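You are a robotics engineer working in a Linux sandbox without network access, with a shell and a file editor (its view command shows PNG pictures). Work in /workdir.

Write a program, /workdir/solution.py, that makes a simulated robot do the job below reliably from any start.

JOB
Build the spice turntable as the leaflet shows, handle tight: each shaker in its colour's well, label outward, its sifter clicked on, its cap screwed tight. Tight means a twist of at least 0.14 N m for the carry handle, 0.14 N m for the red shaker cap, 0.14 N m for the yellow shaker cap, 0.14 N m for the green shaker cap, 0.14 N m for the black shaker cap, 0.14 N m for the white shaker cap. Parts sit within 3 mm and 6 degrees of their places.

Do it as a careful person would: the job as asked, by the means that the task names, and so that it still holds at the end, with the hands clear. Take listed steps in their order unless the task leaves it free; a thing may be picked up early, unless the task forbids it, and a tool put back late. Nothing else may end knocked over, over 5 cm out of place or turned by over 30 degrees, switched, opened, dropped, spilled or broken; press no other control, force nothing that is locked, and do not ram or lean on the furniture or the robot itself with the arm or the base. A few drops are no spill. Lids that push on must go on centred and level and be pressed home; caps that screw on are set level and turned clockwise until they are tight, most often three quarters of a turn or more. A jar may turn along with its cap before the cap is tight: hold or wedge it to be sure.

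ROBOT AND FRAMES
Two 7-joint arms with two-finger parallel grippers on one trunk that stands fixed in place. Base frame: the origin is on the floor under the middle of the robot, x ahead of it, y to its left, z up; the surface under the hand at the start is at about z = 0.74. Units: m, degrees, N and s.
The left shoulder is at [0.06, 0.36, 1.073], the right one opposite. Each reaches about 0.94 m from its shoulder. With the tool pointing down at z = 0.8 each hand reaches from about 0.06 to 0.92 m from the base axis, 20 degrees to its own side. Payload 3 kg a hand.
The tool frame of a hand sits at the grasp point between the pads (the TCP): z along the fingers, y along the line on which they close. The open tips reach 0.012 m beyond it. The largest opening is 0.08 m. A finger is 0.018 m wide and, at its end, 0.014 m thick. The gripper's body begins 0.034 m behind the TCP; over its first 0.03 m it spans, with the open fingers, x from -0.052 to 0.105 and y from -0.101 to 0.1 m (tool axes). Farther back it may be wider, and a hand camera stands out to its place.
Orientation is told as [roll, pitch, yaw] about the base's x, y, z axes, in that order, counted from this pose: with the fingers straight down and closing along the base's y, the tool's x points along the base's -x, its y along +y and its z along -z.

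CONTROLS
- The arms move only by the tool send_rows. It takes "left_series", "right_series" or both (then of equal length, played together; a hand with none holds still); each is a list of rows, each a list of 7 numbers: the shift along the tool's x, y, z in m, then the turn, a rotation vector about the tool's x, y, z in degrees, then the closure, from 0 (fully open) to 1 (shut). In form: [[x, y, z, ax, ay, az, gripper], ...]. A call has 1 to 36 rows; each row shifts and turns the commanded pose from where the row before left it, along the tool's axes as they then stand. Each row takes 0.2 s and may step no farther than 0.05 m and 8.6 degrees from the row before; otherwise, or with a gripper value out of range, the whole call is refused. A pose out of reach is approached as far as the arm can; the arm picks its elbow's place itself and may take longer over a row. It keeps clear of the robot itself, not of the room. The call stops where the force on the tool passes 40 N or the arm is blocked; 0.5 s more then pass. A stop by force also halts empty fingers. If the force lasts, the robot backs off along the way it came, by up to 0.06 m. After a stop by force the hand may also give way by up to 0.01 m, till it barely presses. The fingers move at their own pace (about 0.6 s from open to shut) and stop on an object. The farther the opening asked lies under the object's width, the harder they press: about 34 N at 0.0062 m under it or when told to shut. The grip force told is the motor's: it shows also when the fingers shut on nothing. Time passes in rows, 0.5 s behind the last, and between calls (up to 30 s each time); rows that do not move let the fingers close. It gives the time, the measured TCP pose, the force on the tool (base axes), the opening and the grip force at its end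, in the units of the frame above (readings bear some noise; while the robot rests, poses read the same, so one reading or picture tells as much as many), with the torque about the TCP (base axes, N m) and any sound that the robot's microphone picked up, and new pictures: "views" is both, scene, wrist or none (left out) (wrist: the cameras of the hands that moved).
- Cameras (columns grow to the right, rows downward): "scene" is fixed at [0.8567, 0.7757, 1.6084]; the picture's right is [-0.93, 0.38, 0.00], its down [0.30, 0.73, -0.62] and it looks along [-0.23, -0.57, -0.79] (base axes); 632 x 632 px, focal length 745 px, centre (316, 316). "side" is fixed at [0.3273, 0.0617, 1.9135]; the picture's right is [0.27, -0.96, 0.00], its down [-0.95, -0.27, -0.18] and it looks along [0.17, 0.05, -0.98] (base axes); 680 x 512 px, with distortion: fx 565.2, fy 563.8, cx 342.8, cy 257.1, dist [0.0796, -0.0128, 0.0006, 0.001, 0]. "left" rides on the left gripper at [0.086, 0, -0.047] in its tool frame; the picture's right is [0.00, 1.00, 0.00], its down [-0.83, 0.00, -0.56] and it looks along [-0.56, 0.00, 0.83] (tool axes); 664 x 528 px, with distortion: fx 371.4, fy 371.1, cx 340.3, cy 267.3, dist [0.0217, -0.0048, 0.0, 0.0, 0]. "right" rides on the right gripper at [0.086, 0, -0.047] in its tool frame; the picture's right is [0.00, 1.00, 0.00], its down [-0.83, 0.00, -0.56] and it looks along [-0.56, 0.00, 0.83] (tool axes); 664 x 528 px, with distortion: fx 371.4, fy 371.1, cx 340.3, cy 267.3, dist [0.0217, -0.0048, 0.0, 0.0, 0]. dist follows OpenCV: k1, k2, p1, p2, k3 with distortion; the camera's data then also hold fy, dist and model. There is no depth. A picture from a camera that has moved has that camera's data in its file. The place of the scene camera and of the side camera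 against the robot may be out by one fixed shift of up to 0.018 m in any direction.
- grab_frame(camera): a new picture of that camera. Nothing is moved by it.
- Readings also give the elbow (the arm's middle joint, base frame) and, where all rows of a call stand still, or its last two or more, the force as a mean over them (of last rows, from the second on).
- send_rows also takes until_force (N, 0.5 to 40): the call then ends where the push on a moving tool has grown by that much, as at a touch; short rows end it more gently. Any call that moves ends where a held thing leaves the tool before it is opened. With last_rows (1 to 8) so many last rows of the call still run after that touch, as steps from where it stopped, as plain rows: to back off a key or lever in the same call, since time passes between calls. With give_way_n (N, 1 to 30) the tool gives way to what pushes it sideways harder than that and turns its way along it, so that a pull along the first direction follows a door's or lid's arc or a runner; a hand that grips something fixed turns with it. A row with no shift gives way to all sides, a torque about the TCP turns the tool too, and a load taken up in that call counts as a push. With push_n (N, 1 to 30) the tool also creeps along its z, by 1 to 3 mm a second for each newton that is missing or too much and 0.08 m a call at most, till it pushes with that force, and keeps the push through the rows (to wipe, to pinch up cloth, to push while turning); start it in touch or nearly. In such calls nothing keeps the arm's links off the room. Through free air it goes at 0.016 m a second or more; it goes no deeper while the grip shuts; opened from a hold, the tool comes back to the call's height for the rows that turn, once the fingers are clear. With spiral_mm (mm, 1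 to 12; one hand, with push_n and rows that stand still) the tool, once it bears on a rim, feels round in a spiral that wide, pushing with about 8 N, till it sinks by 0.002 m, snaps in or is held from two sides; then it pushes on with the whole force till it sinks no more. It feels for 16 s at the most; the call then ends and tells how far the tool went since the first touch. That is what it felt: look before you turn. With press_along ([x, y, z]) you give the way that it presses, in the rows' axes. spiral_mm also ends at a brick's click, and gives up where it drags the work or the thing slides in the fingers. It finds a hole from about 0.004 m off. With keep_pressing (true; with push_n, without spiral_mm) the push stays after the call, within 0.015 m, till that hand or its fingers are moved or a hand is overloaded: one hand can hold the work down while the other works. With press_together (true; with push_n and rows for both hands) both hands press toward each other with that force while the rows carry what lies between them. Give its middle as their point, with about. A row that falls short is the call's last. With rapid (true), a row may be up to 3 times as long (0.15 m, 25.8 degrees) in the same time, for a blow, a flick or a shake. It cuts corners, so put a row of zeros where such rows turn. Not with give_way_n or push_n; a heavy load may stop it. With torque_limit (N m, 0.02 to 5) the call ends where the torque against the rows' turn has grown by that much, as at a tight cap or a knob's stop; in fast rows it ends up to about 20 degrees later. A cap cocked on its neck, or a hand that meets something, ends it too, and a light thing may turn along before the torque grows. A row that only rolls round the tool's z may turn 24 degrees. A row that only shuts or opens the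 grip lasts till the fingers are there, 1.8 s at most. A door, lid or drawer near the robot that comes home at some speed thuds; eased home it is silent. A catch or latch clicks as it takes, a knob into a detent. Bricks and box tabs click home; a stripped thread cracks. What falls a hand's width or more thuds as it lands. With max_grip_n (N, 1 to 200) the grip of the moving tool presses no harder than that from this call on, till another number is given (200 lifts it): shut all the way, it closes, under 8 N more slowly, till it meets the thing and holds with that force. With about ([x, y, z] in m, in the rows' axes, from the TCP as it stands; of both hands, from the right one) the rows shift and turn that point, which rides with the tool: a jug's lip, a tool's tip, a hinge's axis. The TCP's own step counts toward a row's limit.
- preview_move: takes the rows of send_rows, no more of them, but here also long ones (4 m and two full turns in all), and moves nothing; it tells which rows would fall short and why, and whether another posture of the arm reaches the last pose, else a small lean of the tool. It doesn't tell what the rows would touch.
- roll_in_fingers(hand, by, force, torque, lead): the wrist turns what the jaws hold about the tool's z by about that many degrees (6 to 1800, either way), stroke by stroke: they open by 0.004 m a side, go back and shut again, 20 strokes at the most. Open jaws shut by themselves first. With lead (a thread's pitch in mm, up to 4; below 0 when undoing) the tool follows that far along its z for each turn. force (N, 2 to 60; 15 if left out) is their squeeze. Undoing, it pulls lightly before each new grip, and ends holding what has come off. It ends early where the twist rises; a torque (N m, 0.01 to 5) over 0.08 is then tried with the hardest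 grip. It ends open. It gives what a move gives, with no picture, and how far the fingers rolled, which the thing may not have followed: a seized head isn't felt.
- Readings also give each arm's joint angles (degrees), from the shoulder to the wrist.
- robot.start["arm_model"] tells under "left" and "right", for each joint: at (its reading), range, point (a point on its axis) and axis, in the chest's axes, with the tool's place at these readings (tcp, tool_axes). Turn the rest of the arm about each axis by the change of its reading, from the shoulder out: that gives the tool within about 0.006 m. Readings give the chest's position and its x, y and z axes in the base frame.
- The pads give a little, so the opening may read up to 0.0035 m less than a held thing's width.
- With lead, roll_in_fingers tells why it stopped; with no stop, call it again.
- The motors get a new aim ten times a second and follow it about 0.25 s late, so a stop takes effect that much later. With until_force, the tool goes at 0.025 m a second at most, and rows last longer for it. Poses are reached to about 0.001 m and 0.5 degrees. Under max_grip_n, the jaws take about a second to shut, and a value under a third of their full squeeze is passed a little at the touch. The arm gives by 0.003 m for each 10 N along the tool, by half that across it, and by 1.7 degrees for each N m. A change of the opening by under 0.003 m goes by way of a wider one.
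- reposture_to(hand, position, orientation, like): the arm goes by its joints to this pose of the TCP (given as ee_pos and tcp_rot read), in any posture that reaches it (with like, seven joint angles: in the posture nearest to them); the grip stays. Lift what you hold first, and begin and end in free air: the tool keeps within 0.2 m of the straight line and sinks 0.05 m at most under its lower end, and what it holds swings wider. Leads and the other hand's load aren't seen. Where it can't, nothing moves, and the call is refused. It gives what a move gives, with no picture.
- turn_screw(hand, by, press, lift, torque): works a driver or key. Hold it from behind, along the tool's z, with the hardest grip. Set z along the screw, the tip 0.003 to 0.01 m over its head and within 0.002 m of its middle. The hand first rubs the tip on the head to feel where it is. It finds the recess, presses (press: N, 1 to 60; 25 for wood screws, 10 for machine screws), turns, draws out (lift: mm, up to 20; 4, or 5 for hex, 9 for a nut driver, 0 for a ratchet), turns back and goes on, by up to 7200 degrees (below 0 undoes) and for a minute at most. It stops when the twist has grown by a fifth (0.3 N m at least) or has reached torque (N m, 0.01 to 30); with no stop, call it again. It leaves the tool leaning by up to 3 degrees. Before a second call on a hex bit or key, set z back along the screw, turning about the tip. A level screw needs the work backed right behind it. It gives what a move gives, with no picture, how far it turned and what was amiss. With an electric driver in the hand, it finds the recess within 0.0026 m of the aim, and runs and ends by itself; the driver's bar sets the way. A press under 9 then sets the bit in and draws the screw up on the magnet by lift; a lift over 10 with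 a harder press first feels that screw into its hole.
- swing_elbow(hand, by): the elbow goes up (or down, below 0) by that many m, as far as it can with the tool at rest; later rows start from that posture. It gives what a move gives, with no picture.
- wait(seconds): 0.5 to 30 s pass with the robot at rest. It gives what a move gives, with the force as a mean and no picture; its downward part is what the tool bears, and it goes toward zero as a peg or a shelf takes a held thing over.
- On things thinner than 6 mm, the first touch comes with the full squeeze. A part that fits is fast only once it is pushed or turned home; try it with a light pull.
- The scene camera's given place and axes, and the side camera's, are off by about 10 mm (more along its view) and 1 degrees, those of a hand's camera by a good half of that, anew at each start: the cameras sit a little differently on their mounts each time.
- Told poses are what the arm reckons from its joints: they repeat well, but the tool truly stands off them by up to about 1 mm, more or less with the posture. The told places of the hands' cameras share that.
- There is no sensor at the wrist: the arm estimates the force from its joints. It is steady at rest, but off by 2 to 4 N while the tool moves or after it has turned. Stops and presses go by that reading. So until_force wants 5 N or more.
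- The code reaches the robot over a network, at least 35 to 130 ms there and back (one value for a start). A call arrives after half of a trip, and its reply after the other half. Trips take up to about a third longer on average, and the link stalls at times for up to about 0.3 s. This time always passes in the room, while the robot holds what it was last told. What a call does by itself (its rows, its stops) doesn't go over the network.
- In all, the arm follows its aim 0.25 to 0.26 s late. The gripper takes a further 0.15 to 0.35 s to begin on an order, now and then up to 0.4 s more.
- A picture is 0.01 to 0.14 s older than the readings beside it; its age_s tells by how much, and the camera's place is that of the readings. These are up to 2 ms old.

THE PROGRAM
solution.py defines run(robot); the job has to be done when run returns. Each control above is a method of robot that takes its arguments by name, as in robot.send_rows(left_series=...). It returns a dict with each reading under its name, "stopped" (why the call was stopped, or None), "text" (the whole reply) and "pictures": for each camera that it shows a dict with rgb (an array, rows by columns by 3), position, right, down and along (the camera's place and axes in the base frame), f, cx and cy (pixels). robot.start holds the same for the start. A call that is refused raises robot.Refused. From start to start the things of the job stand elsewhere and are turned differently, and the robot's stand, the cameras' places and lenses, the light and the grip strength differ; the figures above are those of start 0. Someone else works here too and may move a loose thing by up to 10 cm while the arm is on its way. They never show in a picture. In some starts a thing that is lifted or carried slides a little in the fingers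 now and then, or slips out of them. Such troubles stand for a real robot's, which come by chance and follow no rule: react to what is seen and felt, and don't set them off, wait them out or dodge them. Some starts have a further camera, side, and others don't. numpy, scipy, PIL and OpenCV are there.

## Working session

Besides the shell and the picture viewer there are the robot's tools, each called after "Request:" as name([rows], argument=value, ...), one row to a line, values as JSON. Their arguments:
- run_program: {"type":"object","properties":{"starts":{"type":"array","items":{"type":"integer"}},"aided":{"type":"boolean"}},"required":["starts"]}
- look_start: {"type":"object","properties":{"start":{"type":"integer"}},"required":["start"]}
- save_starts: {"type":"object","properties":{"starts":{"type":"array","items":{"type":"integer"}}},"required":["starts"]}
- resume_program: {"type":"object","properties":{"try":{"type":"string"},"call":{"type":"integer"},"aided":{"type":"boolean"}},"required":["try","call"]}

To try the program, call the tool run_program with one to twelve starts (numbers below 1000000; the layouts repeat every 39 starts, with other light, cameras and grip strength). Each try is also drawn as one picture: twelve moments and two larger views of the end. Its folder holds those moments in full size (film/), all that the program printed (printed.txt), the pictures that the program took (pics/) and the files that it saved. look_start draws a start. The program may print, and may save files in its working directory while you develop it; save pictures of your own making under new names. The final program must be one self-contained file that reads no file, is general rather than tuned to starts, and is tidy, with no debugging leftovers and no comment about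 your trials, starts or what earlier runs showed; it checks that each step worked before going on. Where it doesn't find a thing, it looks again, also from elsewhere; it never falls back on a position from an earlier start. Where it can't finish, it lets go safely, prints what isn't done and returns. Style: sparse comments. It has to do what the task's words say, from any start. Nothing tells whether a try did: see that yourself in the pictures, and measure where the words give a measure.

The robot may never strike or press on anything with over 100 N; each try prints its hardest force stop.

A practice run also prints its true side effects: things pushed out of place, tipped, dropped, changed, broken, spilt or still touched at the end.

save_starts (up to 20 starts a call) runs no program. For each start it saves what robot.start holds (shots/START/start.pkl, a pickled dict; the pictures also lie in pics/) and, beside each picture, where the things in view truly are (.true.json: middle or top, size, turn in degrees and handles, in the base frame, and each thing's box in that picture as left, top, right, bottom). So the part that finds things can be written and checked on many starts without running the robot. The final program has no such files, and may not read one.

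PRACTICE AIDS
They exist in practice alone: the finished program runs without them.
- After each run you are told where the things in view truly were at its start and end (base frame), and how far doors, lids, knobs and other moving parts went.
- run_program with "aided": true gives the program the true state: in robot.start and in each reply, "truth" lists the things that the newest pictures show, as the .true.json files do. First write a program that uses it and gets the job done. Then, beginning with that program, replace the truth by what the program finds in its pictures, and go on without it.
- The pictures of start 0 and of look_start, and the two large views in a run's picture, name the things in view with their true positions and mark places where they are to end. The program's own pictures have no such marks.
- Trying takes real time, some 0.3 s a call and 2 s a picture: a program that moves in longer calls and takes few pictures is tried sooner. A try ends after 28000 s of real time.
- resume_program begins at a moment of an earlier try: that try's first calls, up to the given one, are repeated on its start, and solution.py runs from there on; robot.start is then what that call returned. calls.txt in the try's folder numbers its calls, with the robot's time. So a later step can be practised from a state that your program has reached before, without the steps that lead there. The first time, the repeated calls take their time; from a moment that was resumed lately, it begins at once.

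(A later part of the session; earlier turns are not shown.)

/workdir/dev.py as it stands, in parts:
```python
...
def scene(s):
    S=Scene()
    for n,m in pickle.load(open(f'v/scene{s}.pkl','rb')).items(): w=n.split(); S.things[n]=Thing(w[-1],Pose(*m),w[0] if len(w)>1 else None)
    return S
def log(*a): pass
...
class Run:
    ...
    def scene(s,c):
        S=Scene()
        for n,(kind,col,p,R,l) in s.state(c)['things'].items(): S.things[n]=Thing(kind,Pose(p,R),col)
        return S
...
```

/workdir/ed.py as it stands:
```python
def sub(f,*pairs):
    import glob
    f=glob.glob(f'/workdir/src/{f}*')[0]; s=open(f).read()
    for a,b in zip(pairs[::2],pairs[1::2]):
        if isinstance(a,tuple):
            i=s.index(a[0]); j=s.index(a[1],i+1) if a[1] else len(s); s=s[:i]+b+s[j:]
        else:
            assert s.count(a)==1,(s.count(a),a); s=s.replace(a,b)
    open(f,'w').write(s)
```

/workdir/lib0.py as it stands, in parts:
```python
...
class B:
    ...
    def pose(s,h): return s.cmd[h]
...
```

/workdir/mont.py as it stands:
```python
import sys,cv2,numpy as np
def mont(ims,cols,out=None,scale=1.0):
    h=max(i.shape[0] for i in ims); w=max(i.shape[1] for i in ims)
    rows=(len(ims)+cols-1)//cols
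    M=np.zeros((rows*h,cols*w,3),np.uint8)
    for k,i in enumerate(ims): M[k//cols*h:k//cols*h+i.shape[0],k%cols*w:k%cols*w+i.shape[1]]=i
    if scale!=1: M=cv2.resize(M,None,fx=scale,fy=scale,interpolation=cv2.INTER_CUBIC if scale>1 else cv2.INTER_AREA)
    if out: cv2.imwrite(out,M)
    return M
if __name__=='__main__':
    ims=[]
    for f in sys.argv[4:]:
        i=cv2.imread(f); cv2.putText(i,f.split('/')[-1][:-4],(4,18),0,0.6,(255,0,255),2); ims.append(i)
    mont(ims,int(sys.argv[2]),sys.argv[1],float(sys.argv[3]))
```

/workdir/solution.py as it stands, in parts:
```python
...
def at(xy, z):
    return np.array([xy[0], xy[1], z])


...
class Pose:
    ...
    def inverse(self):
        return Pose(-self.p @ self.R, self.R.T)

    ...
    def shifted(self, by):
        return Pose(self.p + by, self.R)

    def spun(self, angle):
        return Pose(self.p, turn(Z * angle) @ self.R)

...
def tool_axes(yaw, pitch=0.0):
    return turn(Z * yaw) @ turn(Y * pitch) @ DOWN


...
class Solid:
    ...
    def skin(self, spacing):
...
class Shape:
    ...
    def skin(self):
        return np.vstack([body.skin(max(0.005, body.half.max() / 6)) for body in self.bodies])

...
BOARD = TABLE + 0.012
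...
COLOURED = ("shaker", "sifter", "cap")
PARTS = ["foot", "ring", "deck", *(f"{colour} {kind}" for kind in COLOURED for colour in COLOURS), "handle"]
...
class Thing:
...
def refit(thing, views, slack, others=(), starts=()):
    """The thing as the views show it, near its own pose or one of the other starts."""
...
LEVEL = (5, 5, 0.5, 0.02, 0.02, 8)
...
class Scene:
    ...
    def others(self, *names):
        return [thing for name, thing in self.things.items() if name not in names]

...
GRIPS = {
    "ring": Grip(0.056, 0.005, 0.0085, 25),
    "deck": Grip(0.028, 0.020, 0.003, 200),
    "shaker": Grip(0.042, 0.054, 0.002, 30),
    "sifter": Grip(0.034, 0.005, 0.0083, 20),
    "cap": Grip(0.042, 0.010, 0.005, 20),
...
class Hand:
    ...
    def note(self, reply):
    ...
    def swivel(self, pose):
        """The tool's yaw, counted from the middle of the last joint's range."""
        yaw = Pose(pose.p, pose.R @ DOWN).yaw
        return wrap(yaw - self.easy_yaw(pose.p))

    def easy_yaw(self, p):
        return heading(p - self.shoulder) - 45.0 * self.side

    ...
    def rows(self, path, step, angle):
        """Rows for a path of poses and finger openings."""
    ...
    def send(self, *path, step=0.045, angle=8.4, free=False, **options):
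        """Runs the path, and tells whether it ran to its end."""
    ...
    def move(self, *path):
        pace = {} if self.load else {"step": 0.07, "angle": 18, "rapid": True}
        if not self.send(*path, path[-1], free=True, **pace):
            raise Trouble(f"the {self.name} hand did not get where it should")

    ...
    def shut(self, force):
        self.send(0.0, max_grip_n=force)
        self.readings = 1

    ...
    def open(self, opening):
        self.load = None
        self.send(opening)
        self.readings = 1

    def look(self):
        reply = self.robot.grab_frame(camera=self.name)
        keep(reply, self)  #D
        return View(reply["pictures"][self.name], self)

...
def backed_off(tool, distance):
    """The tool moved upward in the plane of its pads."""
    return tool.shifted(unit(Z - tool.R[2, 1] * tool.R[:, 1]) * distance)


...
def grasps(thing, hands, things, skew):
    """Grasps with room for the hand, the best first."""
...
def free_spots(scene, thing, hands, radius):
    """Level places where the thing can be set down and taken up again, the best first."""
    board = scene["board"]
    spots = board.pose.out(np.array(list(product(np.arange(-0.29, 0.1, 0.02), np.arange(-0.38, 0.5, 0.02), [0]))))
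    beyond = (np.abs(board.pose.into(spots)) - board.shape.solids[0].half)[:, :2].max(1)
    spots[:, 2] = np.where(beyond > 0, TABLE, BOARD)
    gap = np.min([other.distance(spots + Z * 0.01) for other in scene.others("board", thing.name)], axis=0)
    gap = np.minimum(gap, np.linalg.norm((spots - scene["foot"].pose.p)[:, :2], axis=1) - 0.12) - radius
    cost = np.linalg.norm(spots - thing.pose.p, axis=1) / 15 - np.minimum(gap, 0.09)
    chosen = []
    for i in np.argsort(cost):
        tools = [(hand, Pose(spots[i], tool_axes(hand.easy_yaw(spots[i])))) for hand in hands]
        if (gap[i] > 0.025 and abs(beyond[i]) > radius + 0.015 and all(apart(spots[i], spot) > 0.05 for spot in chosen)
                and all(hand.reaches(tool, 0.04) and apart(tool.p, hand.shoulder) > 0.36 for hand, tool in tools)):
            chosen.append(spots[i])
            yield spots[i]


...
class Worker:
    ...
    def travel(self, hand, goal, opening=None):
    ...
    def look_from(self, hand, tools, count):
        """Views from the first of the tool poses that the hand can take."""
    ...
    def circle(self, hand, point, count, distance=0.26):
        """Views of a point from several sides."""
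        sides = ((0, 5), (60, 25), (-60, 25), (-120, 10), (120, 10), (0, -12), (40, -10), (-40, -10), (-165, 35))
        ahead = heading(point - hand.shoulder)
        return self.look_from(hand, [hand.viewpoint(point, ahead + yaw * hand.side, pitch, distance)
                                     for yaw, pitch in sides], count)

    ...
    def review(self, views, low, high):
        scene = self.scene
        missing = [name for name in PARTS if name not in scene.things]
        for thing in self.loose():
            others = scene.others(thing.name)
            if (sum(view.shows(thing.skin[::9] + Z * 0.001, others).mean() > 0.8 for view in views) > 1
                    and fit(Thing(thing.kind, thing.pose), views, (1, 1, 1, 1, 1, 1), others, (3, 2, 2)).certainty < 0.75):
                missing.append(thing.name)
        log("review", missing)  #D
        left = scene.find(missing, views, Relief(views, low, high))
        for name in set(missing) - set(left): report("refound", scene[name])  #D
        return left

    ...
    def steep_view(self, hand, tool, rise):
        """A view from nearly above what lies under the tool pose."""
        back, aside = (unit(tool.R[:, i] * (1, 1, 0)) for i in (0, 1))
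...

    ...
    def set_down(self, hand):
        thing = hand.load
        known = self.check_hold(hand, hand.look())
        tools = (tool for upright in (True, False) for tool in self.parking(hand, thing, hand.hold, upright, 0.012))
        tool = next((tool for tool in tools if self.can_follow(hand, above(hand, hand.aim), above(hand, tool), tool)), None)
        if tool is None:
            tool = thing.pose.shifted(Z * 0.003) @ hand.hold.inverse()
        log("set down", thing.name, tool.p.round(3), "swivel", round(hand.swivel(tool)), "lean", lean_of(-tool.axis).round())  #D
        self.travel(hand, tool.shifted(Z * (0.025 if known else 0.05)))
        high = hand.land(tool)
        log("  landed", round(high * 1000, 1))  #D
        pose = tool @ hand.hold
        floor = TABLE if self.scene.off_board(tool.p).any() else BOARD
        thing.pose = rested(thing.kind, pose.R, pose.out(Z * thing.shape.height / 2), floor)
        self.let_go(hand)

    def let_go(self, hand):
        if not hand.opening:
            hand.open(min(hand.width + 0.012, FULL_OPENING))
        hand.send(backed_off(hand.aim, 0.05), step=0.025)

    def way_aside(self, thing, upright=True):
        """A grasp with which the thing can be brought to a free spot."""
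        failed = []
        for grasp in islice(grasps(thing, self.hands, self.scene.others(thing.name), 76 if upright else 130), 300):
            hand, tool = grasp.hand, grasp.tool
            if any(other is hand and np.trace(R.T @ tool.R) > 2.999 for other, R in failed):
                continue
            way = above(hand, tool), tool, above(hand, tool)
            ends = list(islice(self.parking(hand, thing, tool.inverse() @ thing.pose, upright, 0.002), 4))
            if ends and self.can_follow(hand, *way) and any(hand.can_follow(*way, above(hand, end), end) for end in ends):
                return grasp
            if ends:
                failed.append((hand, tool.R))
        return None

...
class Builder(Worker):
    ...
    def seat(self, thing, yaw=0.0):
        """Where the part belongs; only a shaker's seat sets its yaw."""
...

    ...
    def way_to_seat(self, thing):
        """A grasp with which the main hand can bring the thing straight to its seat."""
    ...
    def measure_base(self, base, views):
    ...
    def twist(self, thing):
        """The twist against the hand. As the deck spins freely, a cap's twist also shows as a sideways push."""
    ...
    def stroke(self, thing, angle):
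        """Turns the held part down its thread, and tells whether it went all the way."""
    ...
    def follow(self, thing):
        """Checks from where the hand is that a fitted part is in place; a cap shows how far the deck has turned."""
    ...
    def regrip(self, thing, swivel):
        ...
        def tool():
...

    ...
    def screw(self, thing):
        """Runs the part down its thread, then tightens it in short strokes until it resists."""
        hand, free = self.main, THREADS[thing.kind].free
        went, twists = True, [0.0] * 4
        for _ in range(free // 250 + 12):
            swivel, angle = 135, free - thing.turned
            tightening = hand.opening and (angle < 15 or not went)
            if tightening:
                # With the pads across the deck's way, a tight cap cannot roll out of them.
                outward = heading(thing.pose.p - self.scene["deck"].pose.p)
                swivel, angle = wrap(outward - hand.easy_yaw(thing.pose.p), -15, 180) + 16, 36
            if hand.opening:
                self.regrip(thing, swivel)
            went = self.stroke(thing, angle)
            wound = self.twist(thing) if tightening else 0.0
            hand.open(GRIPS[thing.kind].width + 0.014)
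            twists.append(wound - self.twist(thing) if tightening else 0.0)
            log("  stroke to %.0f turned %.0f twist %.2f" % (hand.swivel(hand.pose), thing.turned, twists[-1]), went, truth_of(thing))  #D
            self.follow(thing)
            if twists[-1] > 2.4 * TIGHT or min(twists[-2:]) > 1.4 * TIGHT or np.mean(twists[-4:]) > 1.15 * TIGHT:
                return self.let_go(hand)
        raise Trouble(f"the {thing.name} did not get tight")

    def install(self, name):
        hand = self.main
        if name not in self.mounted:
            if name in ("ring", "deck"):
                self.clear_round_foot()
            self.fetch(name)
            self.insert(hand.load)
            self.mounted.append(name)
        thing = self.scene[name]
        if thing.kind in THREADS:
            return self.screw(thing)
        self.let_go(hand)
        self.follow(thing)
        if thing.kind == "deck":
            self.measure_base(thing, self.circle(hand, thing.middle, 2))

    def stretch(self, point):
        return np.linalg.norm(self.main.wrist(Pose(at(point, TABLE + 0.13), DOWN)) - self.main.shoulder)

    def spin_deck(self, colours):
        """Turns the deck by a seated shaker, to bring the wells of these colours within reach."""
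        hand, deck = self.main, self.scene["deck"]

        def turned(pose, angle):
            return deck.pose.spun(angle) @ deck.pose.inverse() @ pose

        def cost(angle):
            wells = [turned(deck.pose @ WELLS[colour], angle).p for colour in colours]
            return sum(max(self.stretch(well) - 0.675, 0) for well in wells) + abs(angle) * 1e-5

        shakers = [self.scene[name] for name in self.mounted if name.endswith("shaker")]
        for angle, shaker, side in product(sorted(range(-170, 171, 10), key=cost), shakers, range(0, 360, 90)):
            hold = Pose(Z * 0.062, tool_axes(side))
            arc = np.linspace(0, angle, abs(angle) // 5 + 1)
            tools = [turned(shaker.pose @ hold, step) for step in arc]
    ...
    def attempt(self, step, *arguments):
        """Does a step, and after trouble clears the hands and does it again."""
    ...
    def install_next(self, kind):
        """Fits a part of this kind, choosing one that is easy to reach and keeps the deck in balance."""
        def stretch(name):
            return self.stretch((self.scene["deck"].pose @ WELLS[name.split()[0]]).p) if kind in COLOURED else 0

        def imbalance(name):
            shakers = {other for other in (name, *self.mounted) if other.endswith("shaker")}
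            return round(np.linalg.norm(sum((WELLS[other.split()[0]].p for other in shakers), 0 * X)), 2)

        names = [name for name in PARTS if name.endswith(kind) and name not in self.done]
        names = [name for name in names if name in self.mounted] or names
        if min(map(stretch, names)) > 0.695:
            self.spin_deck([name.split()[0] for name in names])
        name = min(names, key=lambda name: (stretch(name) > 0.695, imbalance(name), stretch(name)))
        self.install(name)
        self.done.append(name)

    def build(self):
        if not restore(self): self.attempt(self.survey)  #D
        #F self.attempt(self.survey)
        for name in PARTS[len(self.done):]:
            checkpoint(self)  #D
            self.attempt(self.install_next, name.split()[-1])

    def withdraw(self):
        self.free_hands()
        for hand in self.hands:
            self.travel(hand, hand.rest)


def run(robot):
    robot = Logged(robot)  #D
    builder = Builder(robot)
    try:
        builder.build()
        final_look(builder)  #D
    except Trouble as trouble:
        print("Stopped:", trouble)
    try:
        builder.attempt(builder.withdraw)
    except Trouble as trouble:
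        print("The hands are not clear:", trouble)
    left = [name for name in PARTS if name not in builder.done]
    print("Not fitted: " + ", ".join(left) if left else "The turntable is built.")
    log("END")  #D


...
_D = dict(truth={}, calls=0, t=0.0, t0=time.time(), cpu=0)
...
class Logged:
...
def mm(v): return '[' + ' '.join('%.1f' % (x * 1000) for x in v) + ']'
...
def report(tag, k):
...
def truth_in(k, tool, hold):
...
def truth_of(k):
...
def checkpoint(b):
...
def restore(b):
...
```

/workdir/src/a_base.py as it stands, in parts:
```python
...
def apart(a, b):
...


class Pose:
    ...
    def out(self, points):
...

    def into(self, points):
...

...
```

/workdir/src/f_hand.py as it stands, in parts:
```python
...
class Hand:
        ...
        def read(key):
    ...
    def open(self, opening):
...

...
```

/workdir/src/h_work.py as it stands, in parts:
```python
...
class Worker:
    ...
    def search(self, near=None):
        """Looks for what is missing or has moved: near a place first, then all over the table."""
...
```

View /workdir/v/o.png

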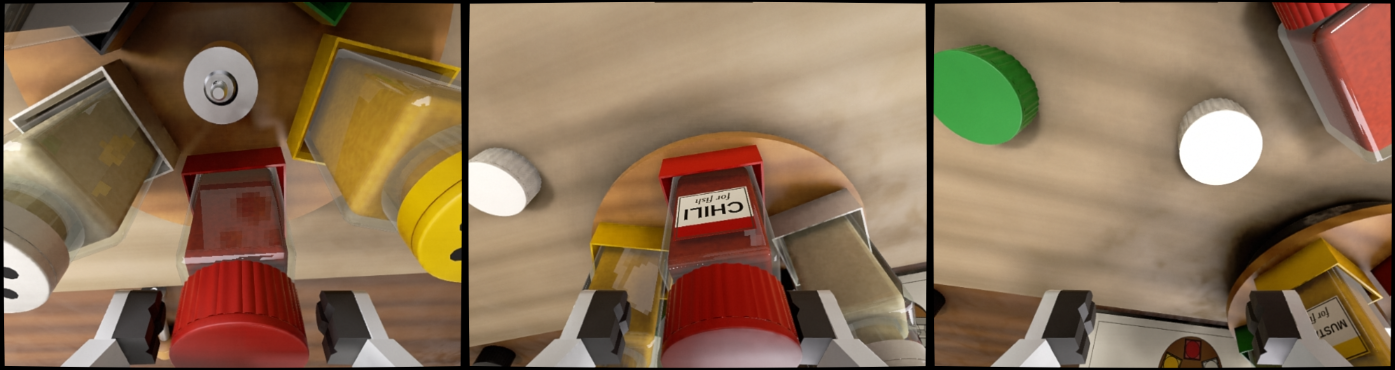

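```bash
cd /workdir && sed -n '/^67[0-9] /,/^71[0-9] /p' runs/032_start18/log.txt | cut -c1-170 | tr -s ' ' | tr -d ",'" | head -24; grep -E "^(83[0-9]|84[0-9]|85[0-9]) " runs/032_start18/log.txt | cut -c1-170 | tr -s ' ' | tr -d ",'"; cat mk.py
```

```text
670 700 hold red cap [0.0 0.5 0.2] [0.1 -0.7 -0.2] [-0. 0.4 -0. ] 0.86 0.88 true-seen ([0.4 0.7 0.0] 0) 
670 700 base deck [0.0 0.8 -0.1] -0.1 0.63 2
670 700 true deck [0.691 0.069 0.793] tilt 0 match 0.79 err [0.9 0.2 -0.4] tilt 0 dyaw -0
670 700 base red sifter [0.0 0.2 -0.0] 0.0 0.85 2
670 700 true red sifter [0.629 0.068 0.866] tilt 0 match 0.91 err [0.8 -0.1 -0.9] tilt 0 dyaw -0
671 701 above [-0.1 0.5 15.5]
673 704 press 2.4 [-1.8 -0.3 5.5] False
674 705 down -0.8 [0.2 -0.0 -0.7]
677 715 stroke to -135 turned 268 twist 0.00 True ([0.628 0.068 0.867] -133.0 0 -91.0 -88.0)
678 715 follow [-0.8 -0.4 -2.9] red cap [0.628 0.067 0.866] tilt 0 match 0.87 err [-0.1 -0.5 -0.8] tilt 0 dyaw 0
683 729 stroke to -113 turned 516 twist 0.00 True ([0.627 0.068 0.865] -20.0 0 -90.0 -89.0)
684 729 follow [-1.0 -0.1 -1.9] red cap [0.627 0.067 0.864] tilt 0 match 0.85 err [-0.1 -0.6 -0.7] tilt 0 dyaw -0
690 740 stroke to 55 turned 551 twist 0.60 True ([0.63 0.078 0.865] -52.0 1 -96.0 -98.0)
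691 740 follow [1.1 10.7 -0.6] red cap [0.628 0.078 0.864] tilt 0 match 0.61 err [-2.0 0.0 -1.4] tilt 1 dyaw -0
692 741 checkpoint
693 741 pick white cap left tool [ 0.596 -0.061 0.767] swivel 98 lean [-0. -0. 0.] open 0.058
696 743 confirm white cap [2.8 -4.9 0.0] 0.16 1
708 751 review [white cap]
708 751 refound white cap [ 0.6 -0.069 0.762] tilt 0 match 0.83
708 751 TROUBLE the white cap was not where it should be
709 751 pick white cap left tool [ 0.6 -0.069 0.767] swivel 98 lean [-0. -0. 0.] open 0.058
712 755 confirm white cap [0.1 0.2 -0.0] 0.9 1
830 910 hold black cap [-0.1 0.7 0.2] [-0.2 0.1 -0.2] [ 0. 0. -0.] 0.65 0.92 true-seen ([1.1 -0.6 -1.2] 0) 
831 910 set down black cap [ 0.45 -0.271 0.755] swivel -28 lean [ 0. -0. 0.]
835 918 press 2.3 [-1. 1.6 7.8] False
836 918 landed -0.4
841 924 pick black cap left tool [ 0.45 -0.27 0.755] swivel -62 lean [0. 0. 0.] open 0.058
844 928 confirm black cap [2.9 -4.8 0.0] 0.25 1
858 941 review [black cap]
858 941 refound black cap [ 0.454 -0.275 0.75 ] tilt 0 match 0.78 err [-0.3 0.8 0.1] tilt 0 dyaw -0
858 941 TROUBLE the black cap was not where it should be
import glob,sys
a=sys.argv[1:]
s=''.join(open(f).read() for f in sorted(glob.glob('/workdir/src/[a-y]_*.py')))
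if a==['final']: s=''.join(l for l in s.splitlines(True) if not l.rstrip().endswith('#D')).replace('#F ','')
else: s+=open('/workdir/src/z_debug.py').read()+'RESUME = %r\n'%('/workdir/runs/%s/state_%s.pkl'%tuple(a) if a else None)
open('/workdir/solution.py','w').write(s); compile(s,'s','exec'); print(len(s.splitlines()),'lines')
```

```bash
cd /workdir && python3 mk.py && cat >> solution.py <<'E'

def run(robot):
    robot = Logged(robot); b = Builder(robot); h = b.hands[0]; h.opening = 0.056
    def tell(tag):
        T = _D['truth']
        print(tag, h.pose.p, h.width, h.force, h.torque, [(T[n]['centre'], T[n]['yaw'], T[n]['tilt']) for n in ('red cap', 'red shaker', 'deck') if n in T])
    ims = []
    ims.append(h.look().rgb); h.note(robot.wait(seconds=0.6)); tell('rest')
    for i in range(2):
        h.send(h.aim.shifted(Z * 0.025), step=0.025); ims.append(h.look().rgb); tell('up')
    h.note(robot.wait(seconds=2)); tell('wait')
    h.send(0.08); ims.append(h.look().rgb); tell('open')
    cv2.imwrite('o.jpg', np.hstack([im[150:, 130:550, ::-1] for im in ims]))
E
```

```text
1771 lines
```

Request:
resume_program(try="032_start18", call=690, aided=true)

```text
start 18: the program ran to its end; ended at 747 s after 9 calls; force stops 0; side effects: none; picture: runs/033_start18/film.png
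truly, at the start (base frame, m): turntable foot middle [0.69, 0.07, 0.784], turned -90.0 degrees; bearing ring middle [0.521, 0.312, 0.756], turned -89.0 degrees; turntable deck middle [0.685, 0.348, 0.766], turned -90.0 degrees; chili shaker middle [0.451, 0.224, 0.781], turned 179.0 degrees; mustard shaker middle [0.496, -0.094, 0.793], turned 72.0 degrees; dill shaker middle [0.419, 0.048, 0.761], turned -110.0 degrees; pepper shaker middle [0.571, 0.195, 0.793], turned 83.0 degrees; garlic shaker middle [0.504, -0.345, 0.781], turned -137.0 degrees; red sifter middle [0.737, -0.185, 0.756], turned -111.0 degrees; red shaker cap middle [0.728, -0.078, 0.762], turned -59.0 degrees; yellow sifter middle [0.483, -0.212, 0.753], turned 171.0 degrees; yellow shaker cap middle [0.685, -0.364, 0.75], turned -69.0 degrees; green sifter middle [0.654, -0.062, 0.756], turned 88.0 degrees; green shaker cap middle [0.605, -0.186, 0.762], turned -113.0 degrees; black sifter middle [0.579, -0.358, 0.744], turned -168.0 degrees; black shaker cap middle [0.833, -0.284, 0.75], turned 161.0 degrees
truly, at the end (base frame, m): turntable foot middle [0.69, 0.07, 0.784], turned -90.0 degrees; bearing ring middle [0.69, 0.069, 0.774], turned -59.0 degrees; turntable deck middle [0.69, 0.07, 0.793], turned -97.0 degrees; chili shaker middle [0.628, 0.079, 0.827], turned -97.0 degrees; mustard shaker middle [0.664, 0.013, 0.827], turned -26.0 degrees; dill shaker middle [0.736, 0.028, 0.827], turned 47.0 degrees; pepper shaker middle [0.744, 0.099, 0.827], turned 119.0 degrees; garlic shaker middle [0.679, 0.13, 0.827], turned -170.0 degrees; red sifter middle [0.628, 0.079, 0.867], turned -43.0 degrees; red shaker cap middle [0.628, 0.079, 0.864], turned -53.0 degrees; yellow sifter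 middle [0.664, 0.013, 0.867], turned -60.0 degrees; yellow shaker cap middle [0.685, -0.364, 0.75], turned -69.0 degrees; green sifter middle [0.736, 0.028, 0.867], turned -160.0 degrees; green shaker cap middle [0.605, -0.186, 0.762], turned -113.0 degrees; black sifter middle [0.744, 0.099, 0.867], turned -71.0 degrees; black shaker cap middle [0.833, -0.284, 0.75], turned 161.0 degrees
rest [0.6279 0.0713 0.8666] 0.0559 [ 0.1 -0.1 -0.7] [-0.24 -0.24 -0.1 ] [([0.63, 0.078, 0.865], -52.0, 1), ([0.63, 0.079, 0.827], -96.0, 1), ([0.69, 0.07, 0.793], -98.0, 0)]
up [0.627  0.0677 0.8926] 0.0561 [-0.5 -1.3  0.3] [ 0.01 -0.31  0.07] [([0.628, 0.079, 0.864], -53.0, 0), ([0.628, 0.079, 0.827], -97.0, 0), ([0.69, 0.07, 0.793], -97.0, 0)]
up [0.6268 0.0678 0.9174] 0.0561 [-0.4 -1.3 -0.4] [ 0.04 -0.26 -0.18] [([0.628, 0.079, 0.864], -53.0, 0), ([0.628, 0.079, 0.827], -97.0, 0), ([0.69, 0.07, 0.793], -97.0, 0)]
wait [0.6268 0.0678 0.9173] 0.0561 [-0.4 -1.5  0.2] [ 0.04 -0.25 -0.16] [([0.628, 0.079, 0.864], -53.0, 0), ([0.628, 0.079, 0.827], -97.0, 0), ([0.69, 0.07, 0.793], -97.0, 0)]
open [0.6268 0.0678 0.9173] 0.08 [-0.4 -1.5  0.4] [ 0.03 -0.25 -0.15] [([0.628, 0.079, 0.864], -53.0, 0), ([0.628, 0.079, 0.827], -97.0, 0), ([0.69, 0.07, 0.793], -97.0, 0)]
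```

```bash
cd /workdir && python3 mk.py 032_start18 692 && cat >> solution.py <<'E'

def run(robot):
    robot = Logged(robot); b = Builder(robot); restore(b); h = b.hands[0]; h.opening = 0.056
    def tell(tag):
        T = _D['truth']
        print(tag, h.pose.p, h.width, h.force, h.torque, [(T[n]['centre'], T[n]['yaw'], T[n]['tilt']) for n in ('red cap', 'red shaker', 'deck') if n in T])
    h.look(); tell('rest')
    t = b.scene['white cap']; g = b.way_to_seat(t); tool = g.tool
    clear = t.skin[:, 2].max() - tool.p[2] + 0.018
    send = h.send
    def spy(*path, **k):
        print('path', [(p.p, h.swivel(p)) if isinstance(p, Pose) else p for p in (h.aim, *path)], k, np.round(h.rows(path, k['step'], k['angle'])[0], 3)); return send(*path, **k)
    h.send = spy
    b.steep_view(h, tool, clear + 0.06); tell('after')
E
```

```text
1771 lines
```

Request:
resume_program(try="032_start18", call=692, aided=true)

```text
start 18: the program ran to its end; ended at 743 s after 5 calls; force stops 0; side effects: none; picture: runs/034_start18/film.png
truly, at the start (base frame, m): turntable foot middle [0.69, 0.07, 0.784], turned -90.0 degrees; bearing ring middle [0.521, 0.312, 0.756], turned -89.0 degrees; turntable deck middle [0.685, 0.348, 0.766], turned -90.0 degrees; chili shaker middle [0.451, 0.224, 0.781], turned 179.0 degrees; mustard shaker middle [0.496, -0.094, 0.793], turned 72.0 degrees; dill shaker middle [0.419, 0.048, 0.761], turned -110.0 degrees; pepper shaker middle [0.571, 0.195, 0.793], turned 83.0 degrees; garlic shaker middle [0.504, -0.345, 0.781], turned -137.0 degrees; red sifter middle [0.737, -0.185, 0.756], turned -111.0 degrees; red shaker cap middle [0.728, -0.078, 0.762], turned -59.0 degrees; yellow sifter middle [0.483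, -0.212, 0.753], turned 171.0 degrees; yellow shaker cap middle [0.685, -0.364, 0.75], turned -69.0 degrees; green sifter middle [0.654, -0.062, 0.756], turned 88.0 degrees; green shaker cap middle [0.605, -0.186, 0.762], turned -113.0 degrees; black sifter middle [0.579, -0.358, 0.744], turned -168.0 degrees; black shaker cap middle [0.833, -0.284, 0.75], turned 161.0 degrees
truly, at the end (base frame, m): turntable foot middle [0.69, 0.07, 0.784], turned -90.0 degrees; turntable deck middle [0.691, 0.07, 0.793], turned -97.0 degrees; chili shaker middle [0.544, -0.033, 0.773], turned 0.0 degrees; mustard shaker middle [0.665, 0.013, 0.827], turned -26.0 degrees; dill shaker middle [0.737, 0.028, 0.827], turned 47.0 degrees; pepper shaker middle [0.744, 0.1, 0.827], turned 120.0 degrees; garlic shaker middle [0.678, 0.13, 0.827], turned -169.0 degrees; red shaker cap middle [0.544, -0.071, 0.773], turned 0.0 degrees; yellow sifter middle [0.665, 0.013, 0.867], turned -60.0 degrees; yellow shaker cap middle [0.685, -0.364, 0.75], turned -69.0 degrees; green sifter middle [0.737, 0.028, 0.867], turned -159.0 degrees; green shaker cap middle [0.605, -0.186, 0.762], turned -113.0 degrees; black sifter middle [0.744, 0.1, 0.867], turned -71.0 degrees; black shaker cap middle [0.833, -0.284, 0.75], turned 161.0 degrees; white sifter middle [0.678, 0.13, 0.867], turned -159.0 degrees; white shaker cap middle [0.592, -0.095, 0.762], turned 40.0 degrees
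rest [0.6267 0.0676 0.9162] 0.0561 [-0.6 -0.9 -0.3] [-0.03 -0.22 -0.17] [([0.629, 0.075, 0.914], -54.0, 1), ([0.629, 0.075, 0.877], -98.0, 1), ([0.69, 0.07, 0.793], -97.0, 0)]
path [(array([0.6267, 0.0676, 0.9162]), np.float64(53.80455091780317)), (array([ 0.63397279, -0.08748602,  0.9162    ]), np.float64(97.66822540684774)), (array([ 0.63397279, -0.08748602,  0.84980598]), np.float64(97.66822540684774)), (array([ 0.63397279, -0.08748602,  0.84980598]), np.float64(97.66822540684774))] {'free': True, 'step': 0.07, 'angle': 18, 'rapid': True} [[ -0.019  -0.048  -0.      0.07   -0.027 -11.071   0.3  ]
 [ -0.009  -0.051  -0.      0.074  -0.013 -11.071   0.3  ]
 [  0.001  -0.052  -0.      0.075   0.001 -11.071   0.3  ]
 [  0.      0.      0.066   0.      0.     -0.      0.3  ]
 [  0.      0.      0.      0.      0.      0.      0.3  ]]
after [ 0.6332 -0.0874  0.8503] 0.0561 [ 1.3 -0.5 -0.8] [-0.01 -0.06 -0.03] [([0.544, -0.071, 0.773], 0.0, 90), ([0.544, -0.033, 0.773], 0.0, 90), ([0.691, 0.07, 0.793], -97.0, 0)]
```

```bash
cd /workdir && cat > t1.py <<'E'
from dev import *
import re
for d in sorted(glob.glob('runs/02[6-9]_*')+glob.glob('runs/03[0-2]_*')):
    if not os.path.exists(d+'/views.pkl'): continue
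    r=Run(os.path.basename(d)); L=open(d+'/log.txt').read().splitlines(); out=[]; sd=[]
    for i,l in enumerate(L):
        m=re.search(r'^(\d+) .*stroke to .* twist (\S+)',l)
        if m and float(m[2])!=0 and int(m[1])+1 in r.v:
            n=re.search(r'\] (\w+ cap|handle)',L[i+1]); v=r.v[int(m[1])+1]
            if n and n[1] in v['truth']: out.append('%.1f'%(1000*Pose(*v['tool']).into(np.array(v['truth'][n[1]]['centre']))[1]))
        m=re.search(r'^(\d+) \d+ set down ([a-z ]+) \[(.*?)\].*lean \[(.*?)\]',l)
        if m and np.abs(np.array(m[4].split(),float)).max()<3:
            for l2 in L[i+1:]:
                n=re.search(r'(?:seen \w*|seen|refound) '+m[2]+r' \[(.*?)\]',l2)
                if n: sd.append('%s%.0f'%(m[2].split()[-1][:2],1000*apart(np.array(n[1].split(),float),np.array(m[3].split(),float)))); break
    print(d[5:],' '.join(out),'|',' '.join(sd))
E
python3 t1.py
```

```text
029_start0 0.1 0.1 -0.7 -0.2 -0.1 1.1 -0.1 1.0 1.9 -0.3 2.6 0.9 | ca1 si1 sh2 si3 ca1 ca3 ca1
029_start14 -1.0 -2.4 -0.0 0.1 -0.2 -0.0 0.8 0.7 -1.4 0.3 -0.2 -0.7 | sh2 si0 si0 si2 ca1 ca1
029_start2  | sh1 si1
029_start3 -0.1 0.5 -1.2 0.2 0.2 -3.7 0.7 0.7 0.0 3.4 0.7 | sh1 ca1
029_start5 -0.7 0.0 2.5 -0.3 -1.3 1.3 -0.2 0.3 -1.2 0.6 | si2 si5 ca3 ca3 ca2
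029_start8  | sh4
030_start12  | 
030_start18  | sh3 si1 si5
030_start2 0.4 1.1 -1.4 -1.6 -0.4 -2.0 | sh1 si4 ca6 ca2 ca3
030_start8  | ha1 ha1 ha1 ha0 ha0 ha1 ha0 ha0 ha1 ha0 ha0 ha1 ha1 ha1 ha1 ha1 ha0 ha0 ha1 ha1 ha0 ha1
031_start2  | 
032_start1  | si0 si0 sh1 sh1 si1 si1 ca1 ca1 ca0 ca4 ca1 ca1 ca1 ca0 ca1 ca4 ca1 ca1 ca1 ca1 ca5 ca1 ca1 ca1 ca4 ca6 ca6 ca0 ca1 ca5 ca1 ca4 ca0 ca1 ca1 ca0 ca0 ca1 ca1 ca4 ca1 ca0 ca2 ca1 ca0
032_start12  | sh1 sh2 ca1 ca1 ca0 ca0 ca0 ca0 ca1 ca24 ca1 ca1 ca1 ca1 ca0 ca0 ca6 ca1 ca0 ca1 ca1 ca5 ca0 ca1 ca0 ca1 ca6 ca1 ca0 ca0 ca1 ca1 ca0 ca1 ca0 ca0 ca0 ca5 ca0
032_start18 6.7 -0.9 1.0 -1.8 | sh2 si3 si1 si3 si2 ca1 ca1 ca6
032_start8  | 
```

```bash
cd /workdir && grep -B6 -A3 "refound" runs/032_start12/log.txt | grep -v -E "confirm|press|hold|shut" | tail -8 | cut -c1-150 | tr -s ' '; python3 mk.py 032_start18 96 && cat >> solution.py <<'E'

def run(robot):
    robot = Logged(robot); b = Builder(robot); restore(b); h = b.hands[0]
    rng = np.random.default_rng(0)
    t = b.scene['white cap']
    def tool(s):
        p = np.array(_D['truth'][t.name]['centre']) if t.name in _D['truth'] else t.middle
        p = at(p, BOARD + 0.015); return Pose(p, tool_axes(h.easy_yaw(p) + s))
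    g = b.way_to_seat(t) if 0 else next(grasps(t, [h], b.scene.others(t.name), 0)); s0 = h.swivel(g.tool)
    b.travel(h, tool(s0).shifted(Z * .05), 0.058); h.look(); h.move(tool(s0).shifted(Z * .03)); h.look(); h.move(tool(s0))
    for variant in ('hard', 'relax', 'soft', 'steps'):
        out = []
        for i in range(20):
            h.move(tool(s0 + rng.uniform(-15, 15)))
            h.shut(20 if variant == 'soft' else 200)
            h.send(h.aim.spun(-7))
            if variant == 'relax': h.send(0.0, max_grip_n=3)
            if variant == 'steps': h.send(0.043, 0.047, 0.051, 0.056)
            else: h.open(0.056)
            h.look(); out.append(round(h.pose.into(np.array(_D['truth'][t.name]['centre']))[1] * 1000))
        print(variant, out, _D['t'])
E
```

```text
913 1052 set down black cap [ 0.5 -0.159 0.755] swivel -24 lean [-0. 0. 0.]
915 1054 stop right stopped in row 1 (right hand): the held thing left the tool; the commanded pose is now the measured one [-0.5 0.3 10.2] [-0.1 -
915 1054 TROUBLE the black cap slipped out of the fingers
929 1063 review ['black cap']
929 1063 refound black cap [ 0.514 -0.178 0.749] tilt 0 match 0.70 err [0.4 0.8 -1.0] tilt 0 dyaw -0
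931 1063 pick black cap right tool [ 0.514 -0.178 0.754] swivel -67 lean [ 0. -0. 0.] open 0.058
1771 lines
```

Request:
resume_program(try="032_start18", call=96, aided=true)

```text
start 18: the program crashed; ended at 85 s after 11 calls; force stops 0; side effects: none; picture: runs/035_start18/film.png
truly, at the start (base frame, m): turntable foot middle [0.69, 0.07, 0.784], turned -90.0 degrees; bearing ring middle [0.521, 0.312, 0.756], turned -89.0 degrees; turntable deck middle [0.685, 0.348, 0.766], turned -90.0 degrees; chili shaker middle [0.451, 0.224, 0.781], turned 179.0 degrees; mustard shaker middle [0.496, -0.094, 0.793], turned 72.0 degrees; dill shaker middle [0.419, 0.048, 0.761], turned -110.0 degrees; pepper shaker middle [0.571, 0.195, 0.793], turned 83.0 degrees; garlic shaker middle [0.504, -0.345, 0.781], turned -137.0 degrees; red sifter middle [0.737, -0.185, 0.756], turned -111.0 degrees; red shaker cap middle [0.728, -0.078, 0.762], turned -59.0 degrees; yellow sifter middle [0.483, -0.212, 0.753], turned 171.0 degrees; yellow shaker cap middle [0.685, -0.364, 0.75], turned -69.0 degrees; green sifter middle [0.654, -0.062, 0.756], turned 88.0 degrees; green shaker cap middle [0.605, -0.186, 0.762], turned -113.0 degrees; black sifter middle [0.579, -0.358, 0.744], turned -168.0 degrees; black shaker cap middle [0.833, -0.284, 0.75], turned 161.0 degrees
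truly, at the end (base frame, m): turntable foot middle [0.69, 0.07, 0.784], turned -90.0 degrees; bearing ring middle [0.521, 0.312, 0.756], turned -89.0 degrees; turntable deck middle [0.685, 0.348, 0.766], turned -90.0 degrees; chili shaker middle [0.451, 0.224, 0.781], turned 179.0 degrees; mustard shaker middle [0.496, -0.094, 0.793], turned 72.0 degrees; dill shaker middle [0.419, 0.048, 0.761], turned -110.0 degrees; pepper shaker middle [0.571, 0.195, 0.793], turned 83.0 degrees; garlic shaker middle [0.504, -0.345, 0.781], turned -137.0 degrees; red sifter middle [0.737, -0.185, 0.756], turned -111.0 degrees; red shaker cap middle [0.728, -0.078, 0.762], turned -59.0 degrees; yellow sifter middle [0.483, -0.212, 0.753], turned 171.0 degrees; yellow shaker cap middle [0.685, -0.364, 0.75], turned -69.0 degrees; green sifter middle [0.654, -0.062, 0.756], turned 88.0 degrees; green shaker cap middle [0.605, -0.186, 0.762], turned -113.0 degrees; black sifter middle [0.579, -0.358, 0.744], turned -168.0 degrees; black shaker cap middle [0.833, -0.284, 0.75], turned 161.0 degrees
Traceback (most recent call last):
  File "solution.py", line 1791, in run
    h.look(); out.append(round(h.pose.into(np.array(_D['truth'][t.name]['centre']))[1] * 1000))
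                                                    ~~~~~~~~~~~^^^^^^^^
KeyError: 'white cap'
```

```bash
cd /workdir && sed -i "s/t = b.scene\['white cap'\]/t = b.scene['green cap']; h = b.hands[1]/" solution.py
```

```text
(no output)
```

Request:
resume_program(try="032_start18", call=96, aided=true)

```text
start 18: the program ran to its end; ended at 503 s after 430 calls; force stops 0; side effects: none; picture: runs/036_start18/film.png
truly, at the start (base frame, m): turntable foot middle [0.69, 0.07, 0.784], turned -90.0 degrees; bearing ring middle [0.521, 0.312, 0.756], turned -89.0 degrees; turntable deck middle [0.685, 0.348, 0.766], turned -90.0 degrees; chili shaker middle [0.451, 0.224, 0.781], turned 179.0 degrees; mustard shaker middle [0.496, -0.094, 0.793], turned 72.0 degrees; dill shaker middle [0.419, 0.048, 0.761], turned -110.0 degrees; pepper shaker middle [0.571, 0.195, 0.793], turned 83.0 degrees; garlic shaker middle [0.504, -0.345, 0.781], turned -137.0 degrees; red sifter middle [0.737, -0.185, 0.756], turned -111.0 degrees; red shaker cap middle [0.728, -0.078, 0.762], turned -59.0 degrees; yellow sifter middle [0.483, -0.212, 0.753], turned 171.0 degrees; yellow shaker cap middle [0.685, -0.364, 0.75], turned -69.0 degrees; green sifter middle [0.654, -0.062, 0.756], turned 88.0 degrees; green shaker cap middle [0.605, -0.186, 0.762], turned -113.0 degrees; black sifter middle [0.579, -0.358, 0.744], turned -168.0 degrees; black shaker cap middle [0.833, -0.284, 0.75], turned 161.0 degrees
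truly, at the end (base frame, m): turntable foot middle [0.69, 0.07, 0.784], turned -90.0 degrees; bearing ring middle [0.521, 0.312, 0.756], turned -89.0 degrees; turntable deck middle [0.685, 0.348, 0.766], turned -90.0 degrees; chili shaker middle [0.451, 0.224, 0.781], turned 179.0 degrees; mustard shaker middle [0.496, -0.094, 0.793], turned 72.0 degrees; dill shaker middle [0.419, 0.048, 0.761], turned -110.0 degrees; pepper shaker middle [0.571, 0.195, 0.793], turned 83.0 degrees; garlic shaker middle [0.504, -0.345, 0.781], turned -137.0 degrees; red sifter middle [0.737, -0.185, 0.756], turned -111.0 degrees; red shaker cap middle [0.728, -0.078, 0.762], turned -59.0 degrees; yellow sifter middle [0.482, -0.212, 0.753], turned 170.0 degrees; yellow shaker cap middle [0.685, -0.364, 0.75], turned -69.0 degrees; green sifter middle [0.654, -0.062, 0.756], turned 88.0 degrees; green shaker cap middle [0.611, -0.192, 0.762], turned 47.0 degrees; black sifter middle [0.579, -0.358, 0.744], turned -168.0 degrees; black shaker cap middle [0.833, -0.284, 0.75], turned 161.0 degrees
hard [0, -4, 0, 0, 0, 0, 5, 4, 0, 0, 0, -1, 5, 0, -1, 0, 0, -1, 0, 0] 180.7
relax [0, 0, -1, 0, 0, 0, 0, -5, -3, 0, 0, 0, -1, 5, -1, 0, 0, 0, 0, 0] 299.5
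soft [0, 0, 0, 0, 0, 0, -1, 0, 0, 0, 0, 0, 0, -1, -1, -1, 0, 0, -1, 0] 393.5
steps [-1, 0, 0, 1, 0, -2, 0, 0, 0, 0, 0, 0, 0, 0, 0, 0, 0, 2, 1, 0] 503.1
```

```bash
cd /workdir && cat > t1.py <<'E'
from dev import *
import re
for d in sorted(glob.glob('runs/02[5-9]_*')+glob.glob('runs/03[0-2]_*')):
    if not os.path.exists(d+'/views.pkl'): continue
    r=Run(os.path.basename(d)); L=open(d+'/log.txt').read().splitlines(); out=[]
    for i,l in enumerate(L):
        m=re.search(r'^(\d+) .*stroke to .* turned (\d+) twist (\S+)',l)
        if m and int(m[2])>1380 and int(m[1])+1 in r.v:
            T=r.v[int(m[1])+1]['truth']; out.append((int(m[2]),float(m[3]),T['foot']['yaw'],T['deck']['yaw']))
    if out: print(d[5:],out)
E
python3 t1.py
```

```text
030_start2 [(1410, 0.0, -180.0, -21.0), (1446, 0.1, -180.0, -21.0), (1481, 0.3, 180.0, -22.0), (1517, 0.16, 180.0, -22.0), (1553, 0.18, 180.0, -22.0), (1589, 0.21, 180.0, -22.0), (1624, 0.21, 180.0, -22.0)]
032_start18 [(1410, 0.0, -90.0, -123.0), (1445, 0.48, -95.0, -127.0)]
```

```bash
cd /workdir && python3 - <<'E'
from ed import sub
sub('f_','''        self.load = None
        self.send(opening)
''','''        self.load = None
        self.send(self.width + 0.002, self.width + 0.006, opening)
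''')
sub('h_',('    def let_go(self, hand):','    def way_aside'),'''    def let_go(self, hand, thing):
        """Opens the fingers and draws them back. A ribbed part may cling to a pad: then they shut and open again."""
        grip = GRIPS[thing.kind]
        for again in range(4):
            if again:
                hand.shut(10)
            if not hand.opening:
                hand.open(hand.width + 0.013)
            if thing.kind not in ("cap", "sifter"):
                break
            pinch, gap = thing.pose.out(Z * grip.pinch), (hand.width - grip.width) / 2
            starts = [thing.pose.shifted(hand.pose.R[:, 1] * (share * gap - hand.pose.into(pinch)[1])) for share in (-1, 0, 1)]
            seen = refit(thing, [hand.look()], (2, 2, 0.5, 0.02, 0.02, 2), starts=starts)
            log("  let go", mm(hand.pose.into(seen.pose.out(Z * grip.pinch))), round(seen.match, 2), truth_in(thing, hand.pose, hand.pose.inverse() @ seen.pose), "CLINGS" * again)  #D
            if abs(hand.pose.into(seen.pose.out(Z * grip.pinch))[1]) < gap - 0.0015:
                break
        hand.send(backed_off(hand.aim, 0.05), step=0.025)

''','''        self.let_go(hand)

''','''        self.let_go(hand, thing)

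''','missing = [name for name in PARTS if name not in scene.things]','missing = [name for name in PARTS if name not in scene.things and name not in self.done[1:]]')
sub('g_','''    chosen = []
''','''    chosen = [thing.middle]
''')
sub('i_','return self.let_go(hand)','return self.let_go(hand, thing)','''        self.let_go(hand)
        self.follow(thing)''','''        self.let_go(hand, thing)
        self.follow(thing)''','''        self.let_go(hand)
        for thing in [self''','''        self.let_go(hand, shaker)
        for thing in [self''','''            self.measure_base(thing, self.circle(hand, thing.middle, 2))
''','''            self.measure_base(thing, self.circle(hand, thing.middle, 2))
        for rider in [Thing(kind, Pose(), thing.colour) for kind in COLOURED[1:]]:
            if rider.name in self.done:
                rider.pose, self.scene.things[rider.name] = self.seat(rider), rider
                self.mounted.append(rider.name)

    def inspect(self):
        """Checks that every cap stands over its well. A shaker that has left its well is struck off, to be put back."""
        deck = self.scene["deck"]
        views = self.circle(self.main, deck.middle + Z * 0.05, 2)
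        self.measure_base(deck, views)
        for cap in [self.scene[name] for name in self.mounted if name.endswith("cap")]:
            seen = refit(cap, views, LEVEL, self.scene.others(*self.mounted))
            report(f"inspect {mm(seen.pose.p - cap.pose.p)}", seen)  #D
            if seen.certainty < 0.6:
                self.done.remove(f"{cap.colour} shaker")
                for name in [f"{cap.colour} {kind}" for kind in COLOURED]:
                    self.mounted.remove(name)
                    del self.scene.things[name]
''',('        for name in PARTS[len(self.done):]:','    def withdraw'),'''        for _ in range(len(PARTS) + 5):
            if self.left_to_do():
                checkpoint(self)  #D
                self.attempt(self.install_next, self.left_to_do()[0].split()[-1])
                if set(self.left_to_do()) <= {"handle"}:
                    self.attempt(self.inspect)

    def left_to_do(self):
        return [name for name in PARTS if name not in self.done]

''','names = [name for name in PARTS if name.endswith(kind) and name not in self.done]','names = [name for name in self.left_to_do() if name.endswith(kind)]',
'    left = [name for name in PARTS if name not in builder.done]\n','    left = builder.left_to_do()\n')
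E
python3 mk.py 032_start18 900 && cat >> solution.py <<'E'

_fl = final_look
def final_look(b):
    h = b.main; t = b.scene['handle']
    def peek(tag):
        _D['truth'].pop('handle', None)
        for d in (0.06, 0.09, 0.12):
            tool = Pose(at(t.pose.p, 0.97), tool_axes(h.easy_yaw(t.pose.p))); tool = tool.shifted(tool.R[:, 1] * d + tool.R[:, 0] * -0.05)
            if b.look_from(h, [tool], 1) and 'handle' in _D['truth']: break
        print(tag, d, truth_of(t), _D['truth']['foot']['yaw'])
    peek('start')
    for push in (0, 0, 0.003):
        b.regrip(t, 20); h.send(h.aim.shifted(-Z * push)); b.stroke(t, 36); w = b.twist(t); f = h.force; h.open(0.046); print('twist', w, w - b.twist(t), f); b.let_go(h, t); peek(push)
    _fl(b)
E
```

```text
1808 lines
```

Request:
resume_program(try="032_start18", call=900, aided=true)

```text
start 18: the program ran to its end; ended at 1746 s after 801 calls; force stops 0; side effects: none; picture: runs/037_start18/film.png
truly, at the start (base frame, m): turntable foot middle [0.69, 0.07, 0.784], turned -90.0 degrees; bearing ring middle [0.521, 0.312, 0.756], turned -89.0 degrees; turntable deck middle [0.685, 0.348, 0.766], turned -90.0 degrees; chili shaker middle [0.451, 0.224, 0.781], turned 179.0 degrees; mustard shaker middle [0.496, -0.094, 0.793], turned 72.0 degrees; dill shaker middle [0.419, 0.048, 0.761], turned -110.0 degrees; pepper shaker middle [0.571, 0.195, 0.793], turned 83.0 degrees; garlic shaker middle [0.504, -0.345, 0.781], turned -137.0 degrees; red sifter middle [0.737, -0.185, 0.756], turned -111.0 degrees; red shaker cap middle [0.728, -0.078, 0.762], turned -59.0 degrees; yellow sifter middle [0.483, -0.212, 0.753], turned 171.0 degrees; yellow shaker cap middle [0.685, -0.364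, 0.75], turned -69.0 degrees; green sifter middle [0.654, -0.062, 0.756], turned 88.0 degrees; green shaker cap middle [0.605, -0.186, 0.762], turned -113.0 degrees; black sifter middle [0.579, -0.358, 0.744], turned -168.0 degrees; black shaker cap middle [0.833, -0.284, 0.75], turned 161.0 degrees
truly, at the end (base frame, m): turntable foot middle [0.69, 0.07, 0.784], turned -90.0 degrees; turntable deck middle [0.69, 0.07, 0.793], turned -122.0 degrees; chili shaker middle [0.39, -0.109, 0.787], turned 30.0 degrees; mustard shaker middle [0.643, 0.03, 0.827], turned -52.0 degrees; dill shaker middle [0.713, 0.012, 0.827], turned 20.0 degrees; pepper shaker middle [0.752, 0.074, 0.827], turned 92.0 degrees; garlic shaker middle [0.706, 0.13, 0.827], turned 164.0 degrees; red shaker cap middle [0.39, -0.109, 0.75], turned -14.0 degrees; yellow sifter middle [0.643, 0.03, 0.867], turned -87.0 degrees; yellow shaker cap middle [0.643, 0.03, 0.864], turned -59.0 degrees; green sifter middle [0.714, 0.012, 0.867], turned 173.0 degrees; green shaker cap middle [0.714, 0.012, 0.864], turned -150.0 degrees; black sifter middle [0.752, 0.074, 0.867], turned -99.0 degrees; black shaker cap middle [0.752, 0.074, 0.864], turned -170.0 degrees; white sifter middle [0.706, 0.13, 0.867], turned 173.0 degrees; white shaker cap middle [0.706, 0.13, 0.864], turned -136.0 degrees
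Stopped: the red shaker was not where it should be
Not fitted: red shaker, handle
sim 1746.1 real 1496 cpu 127 calls 1701
```

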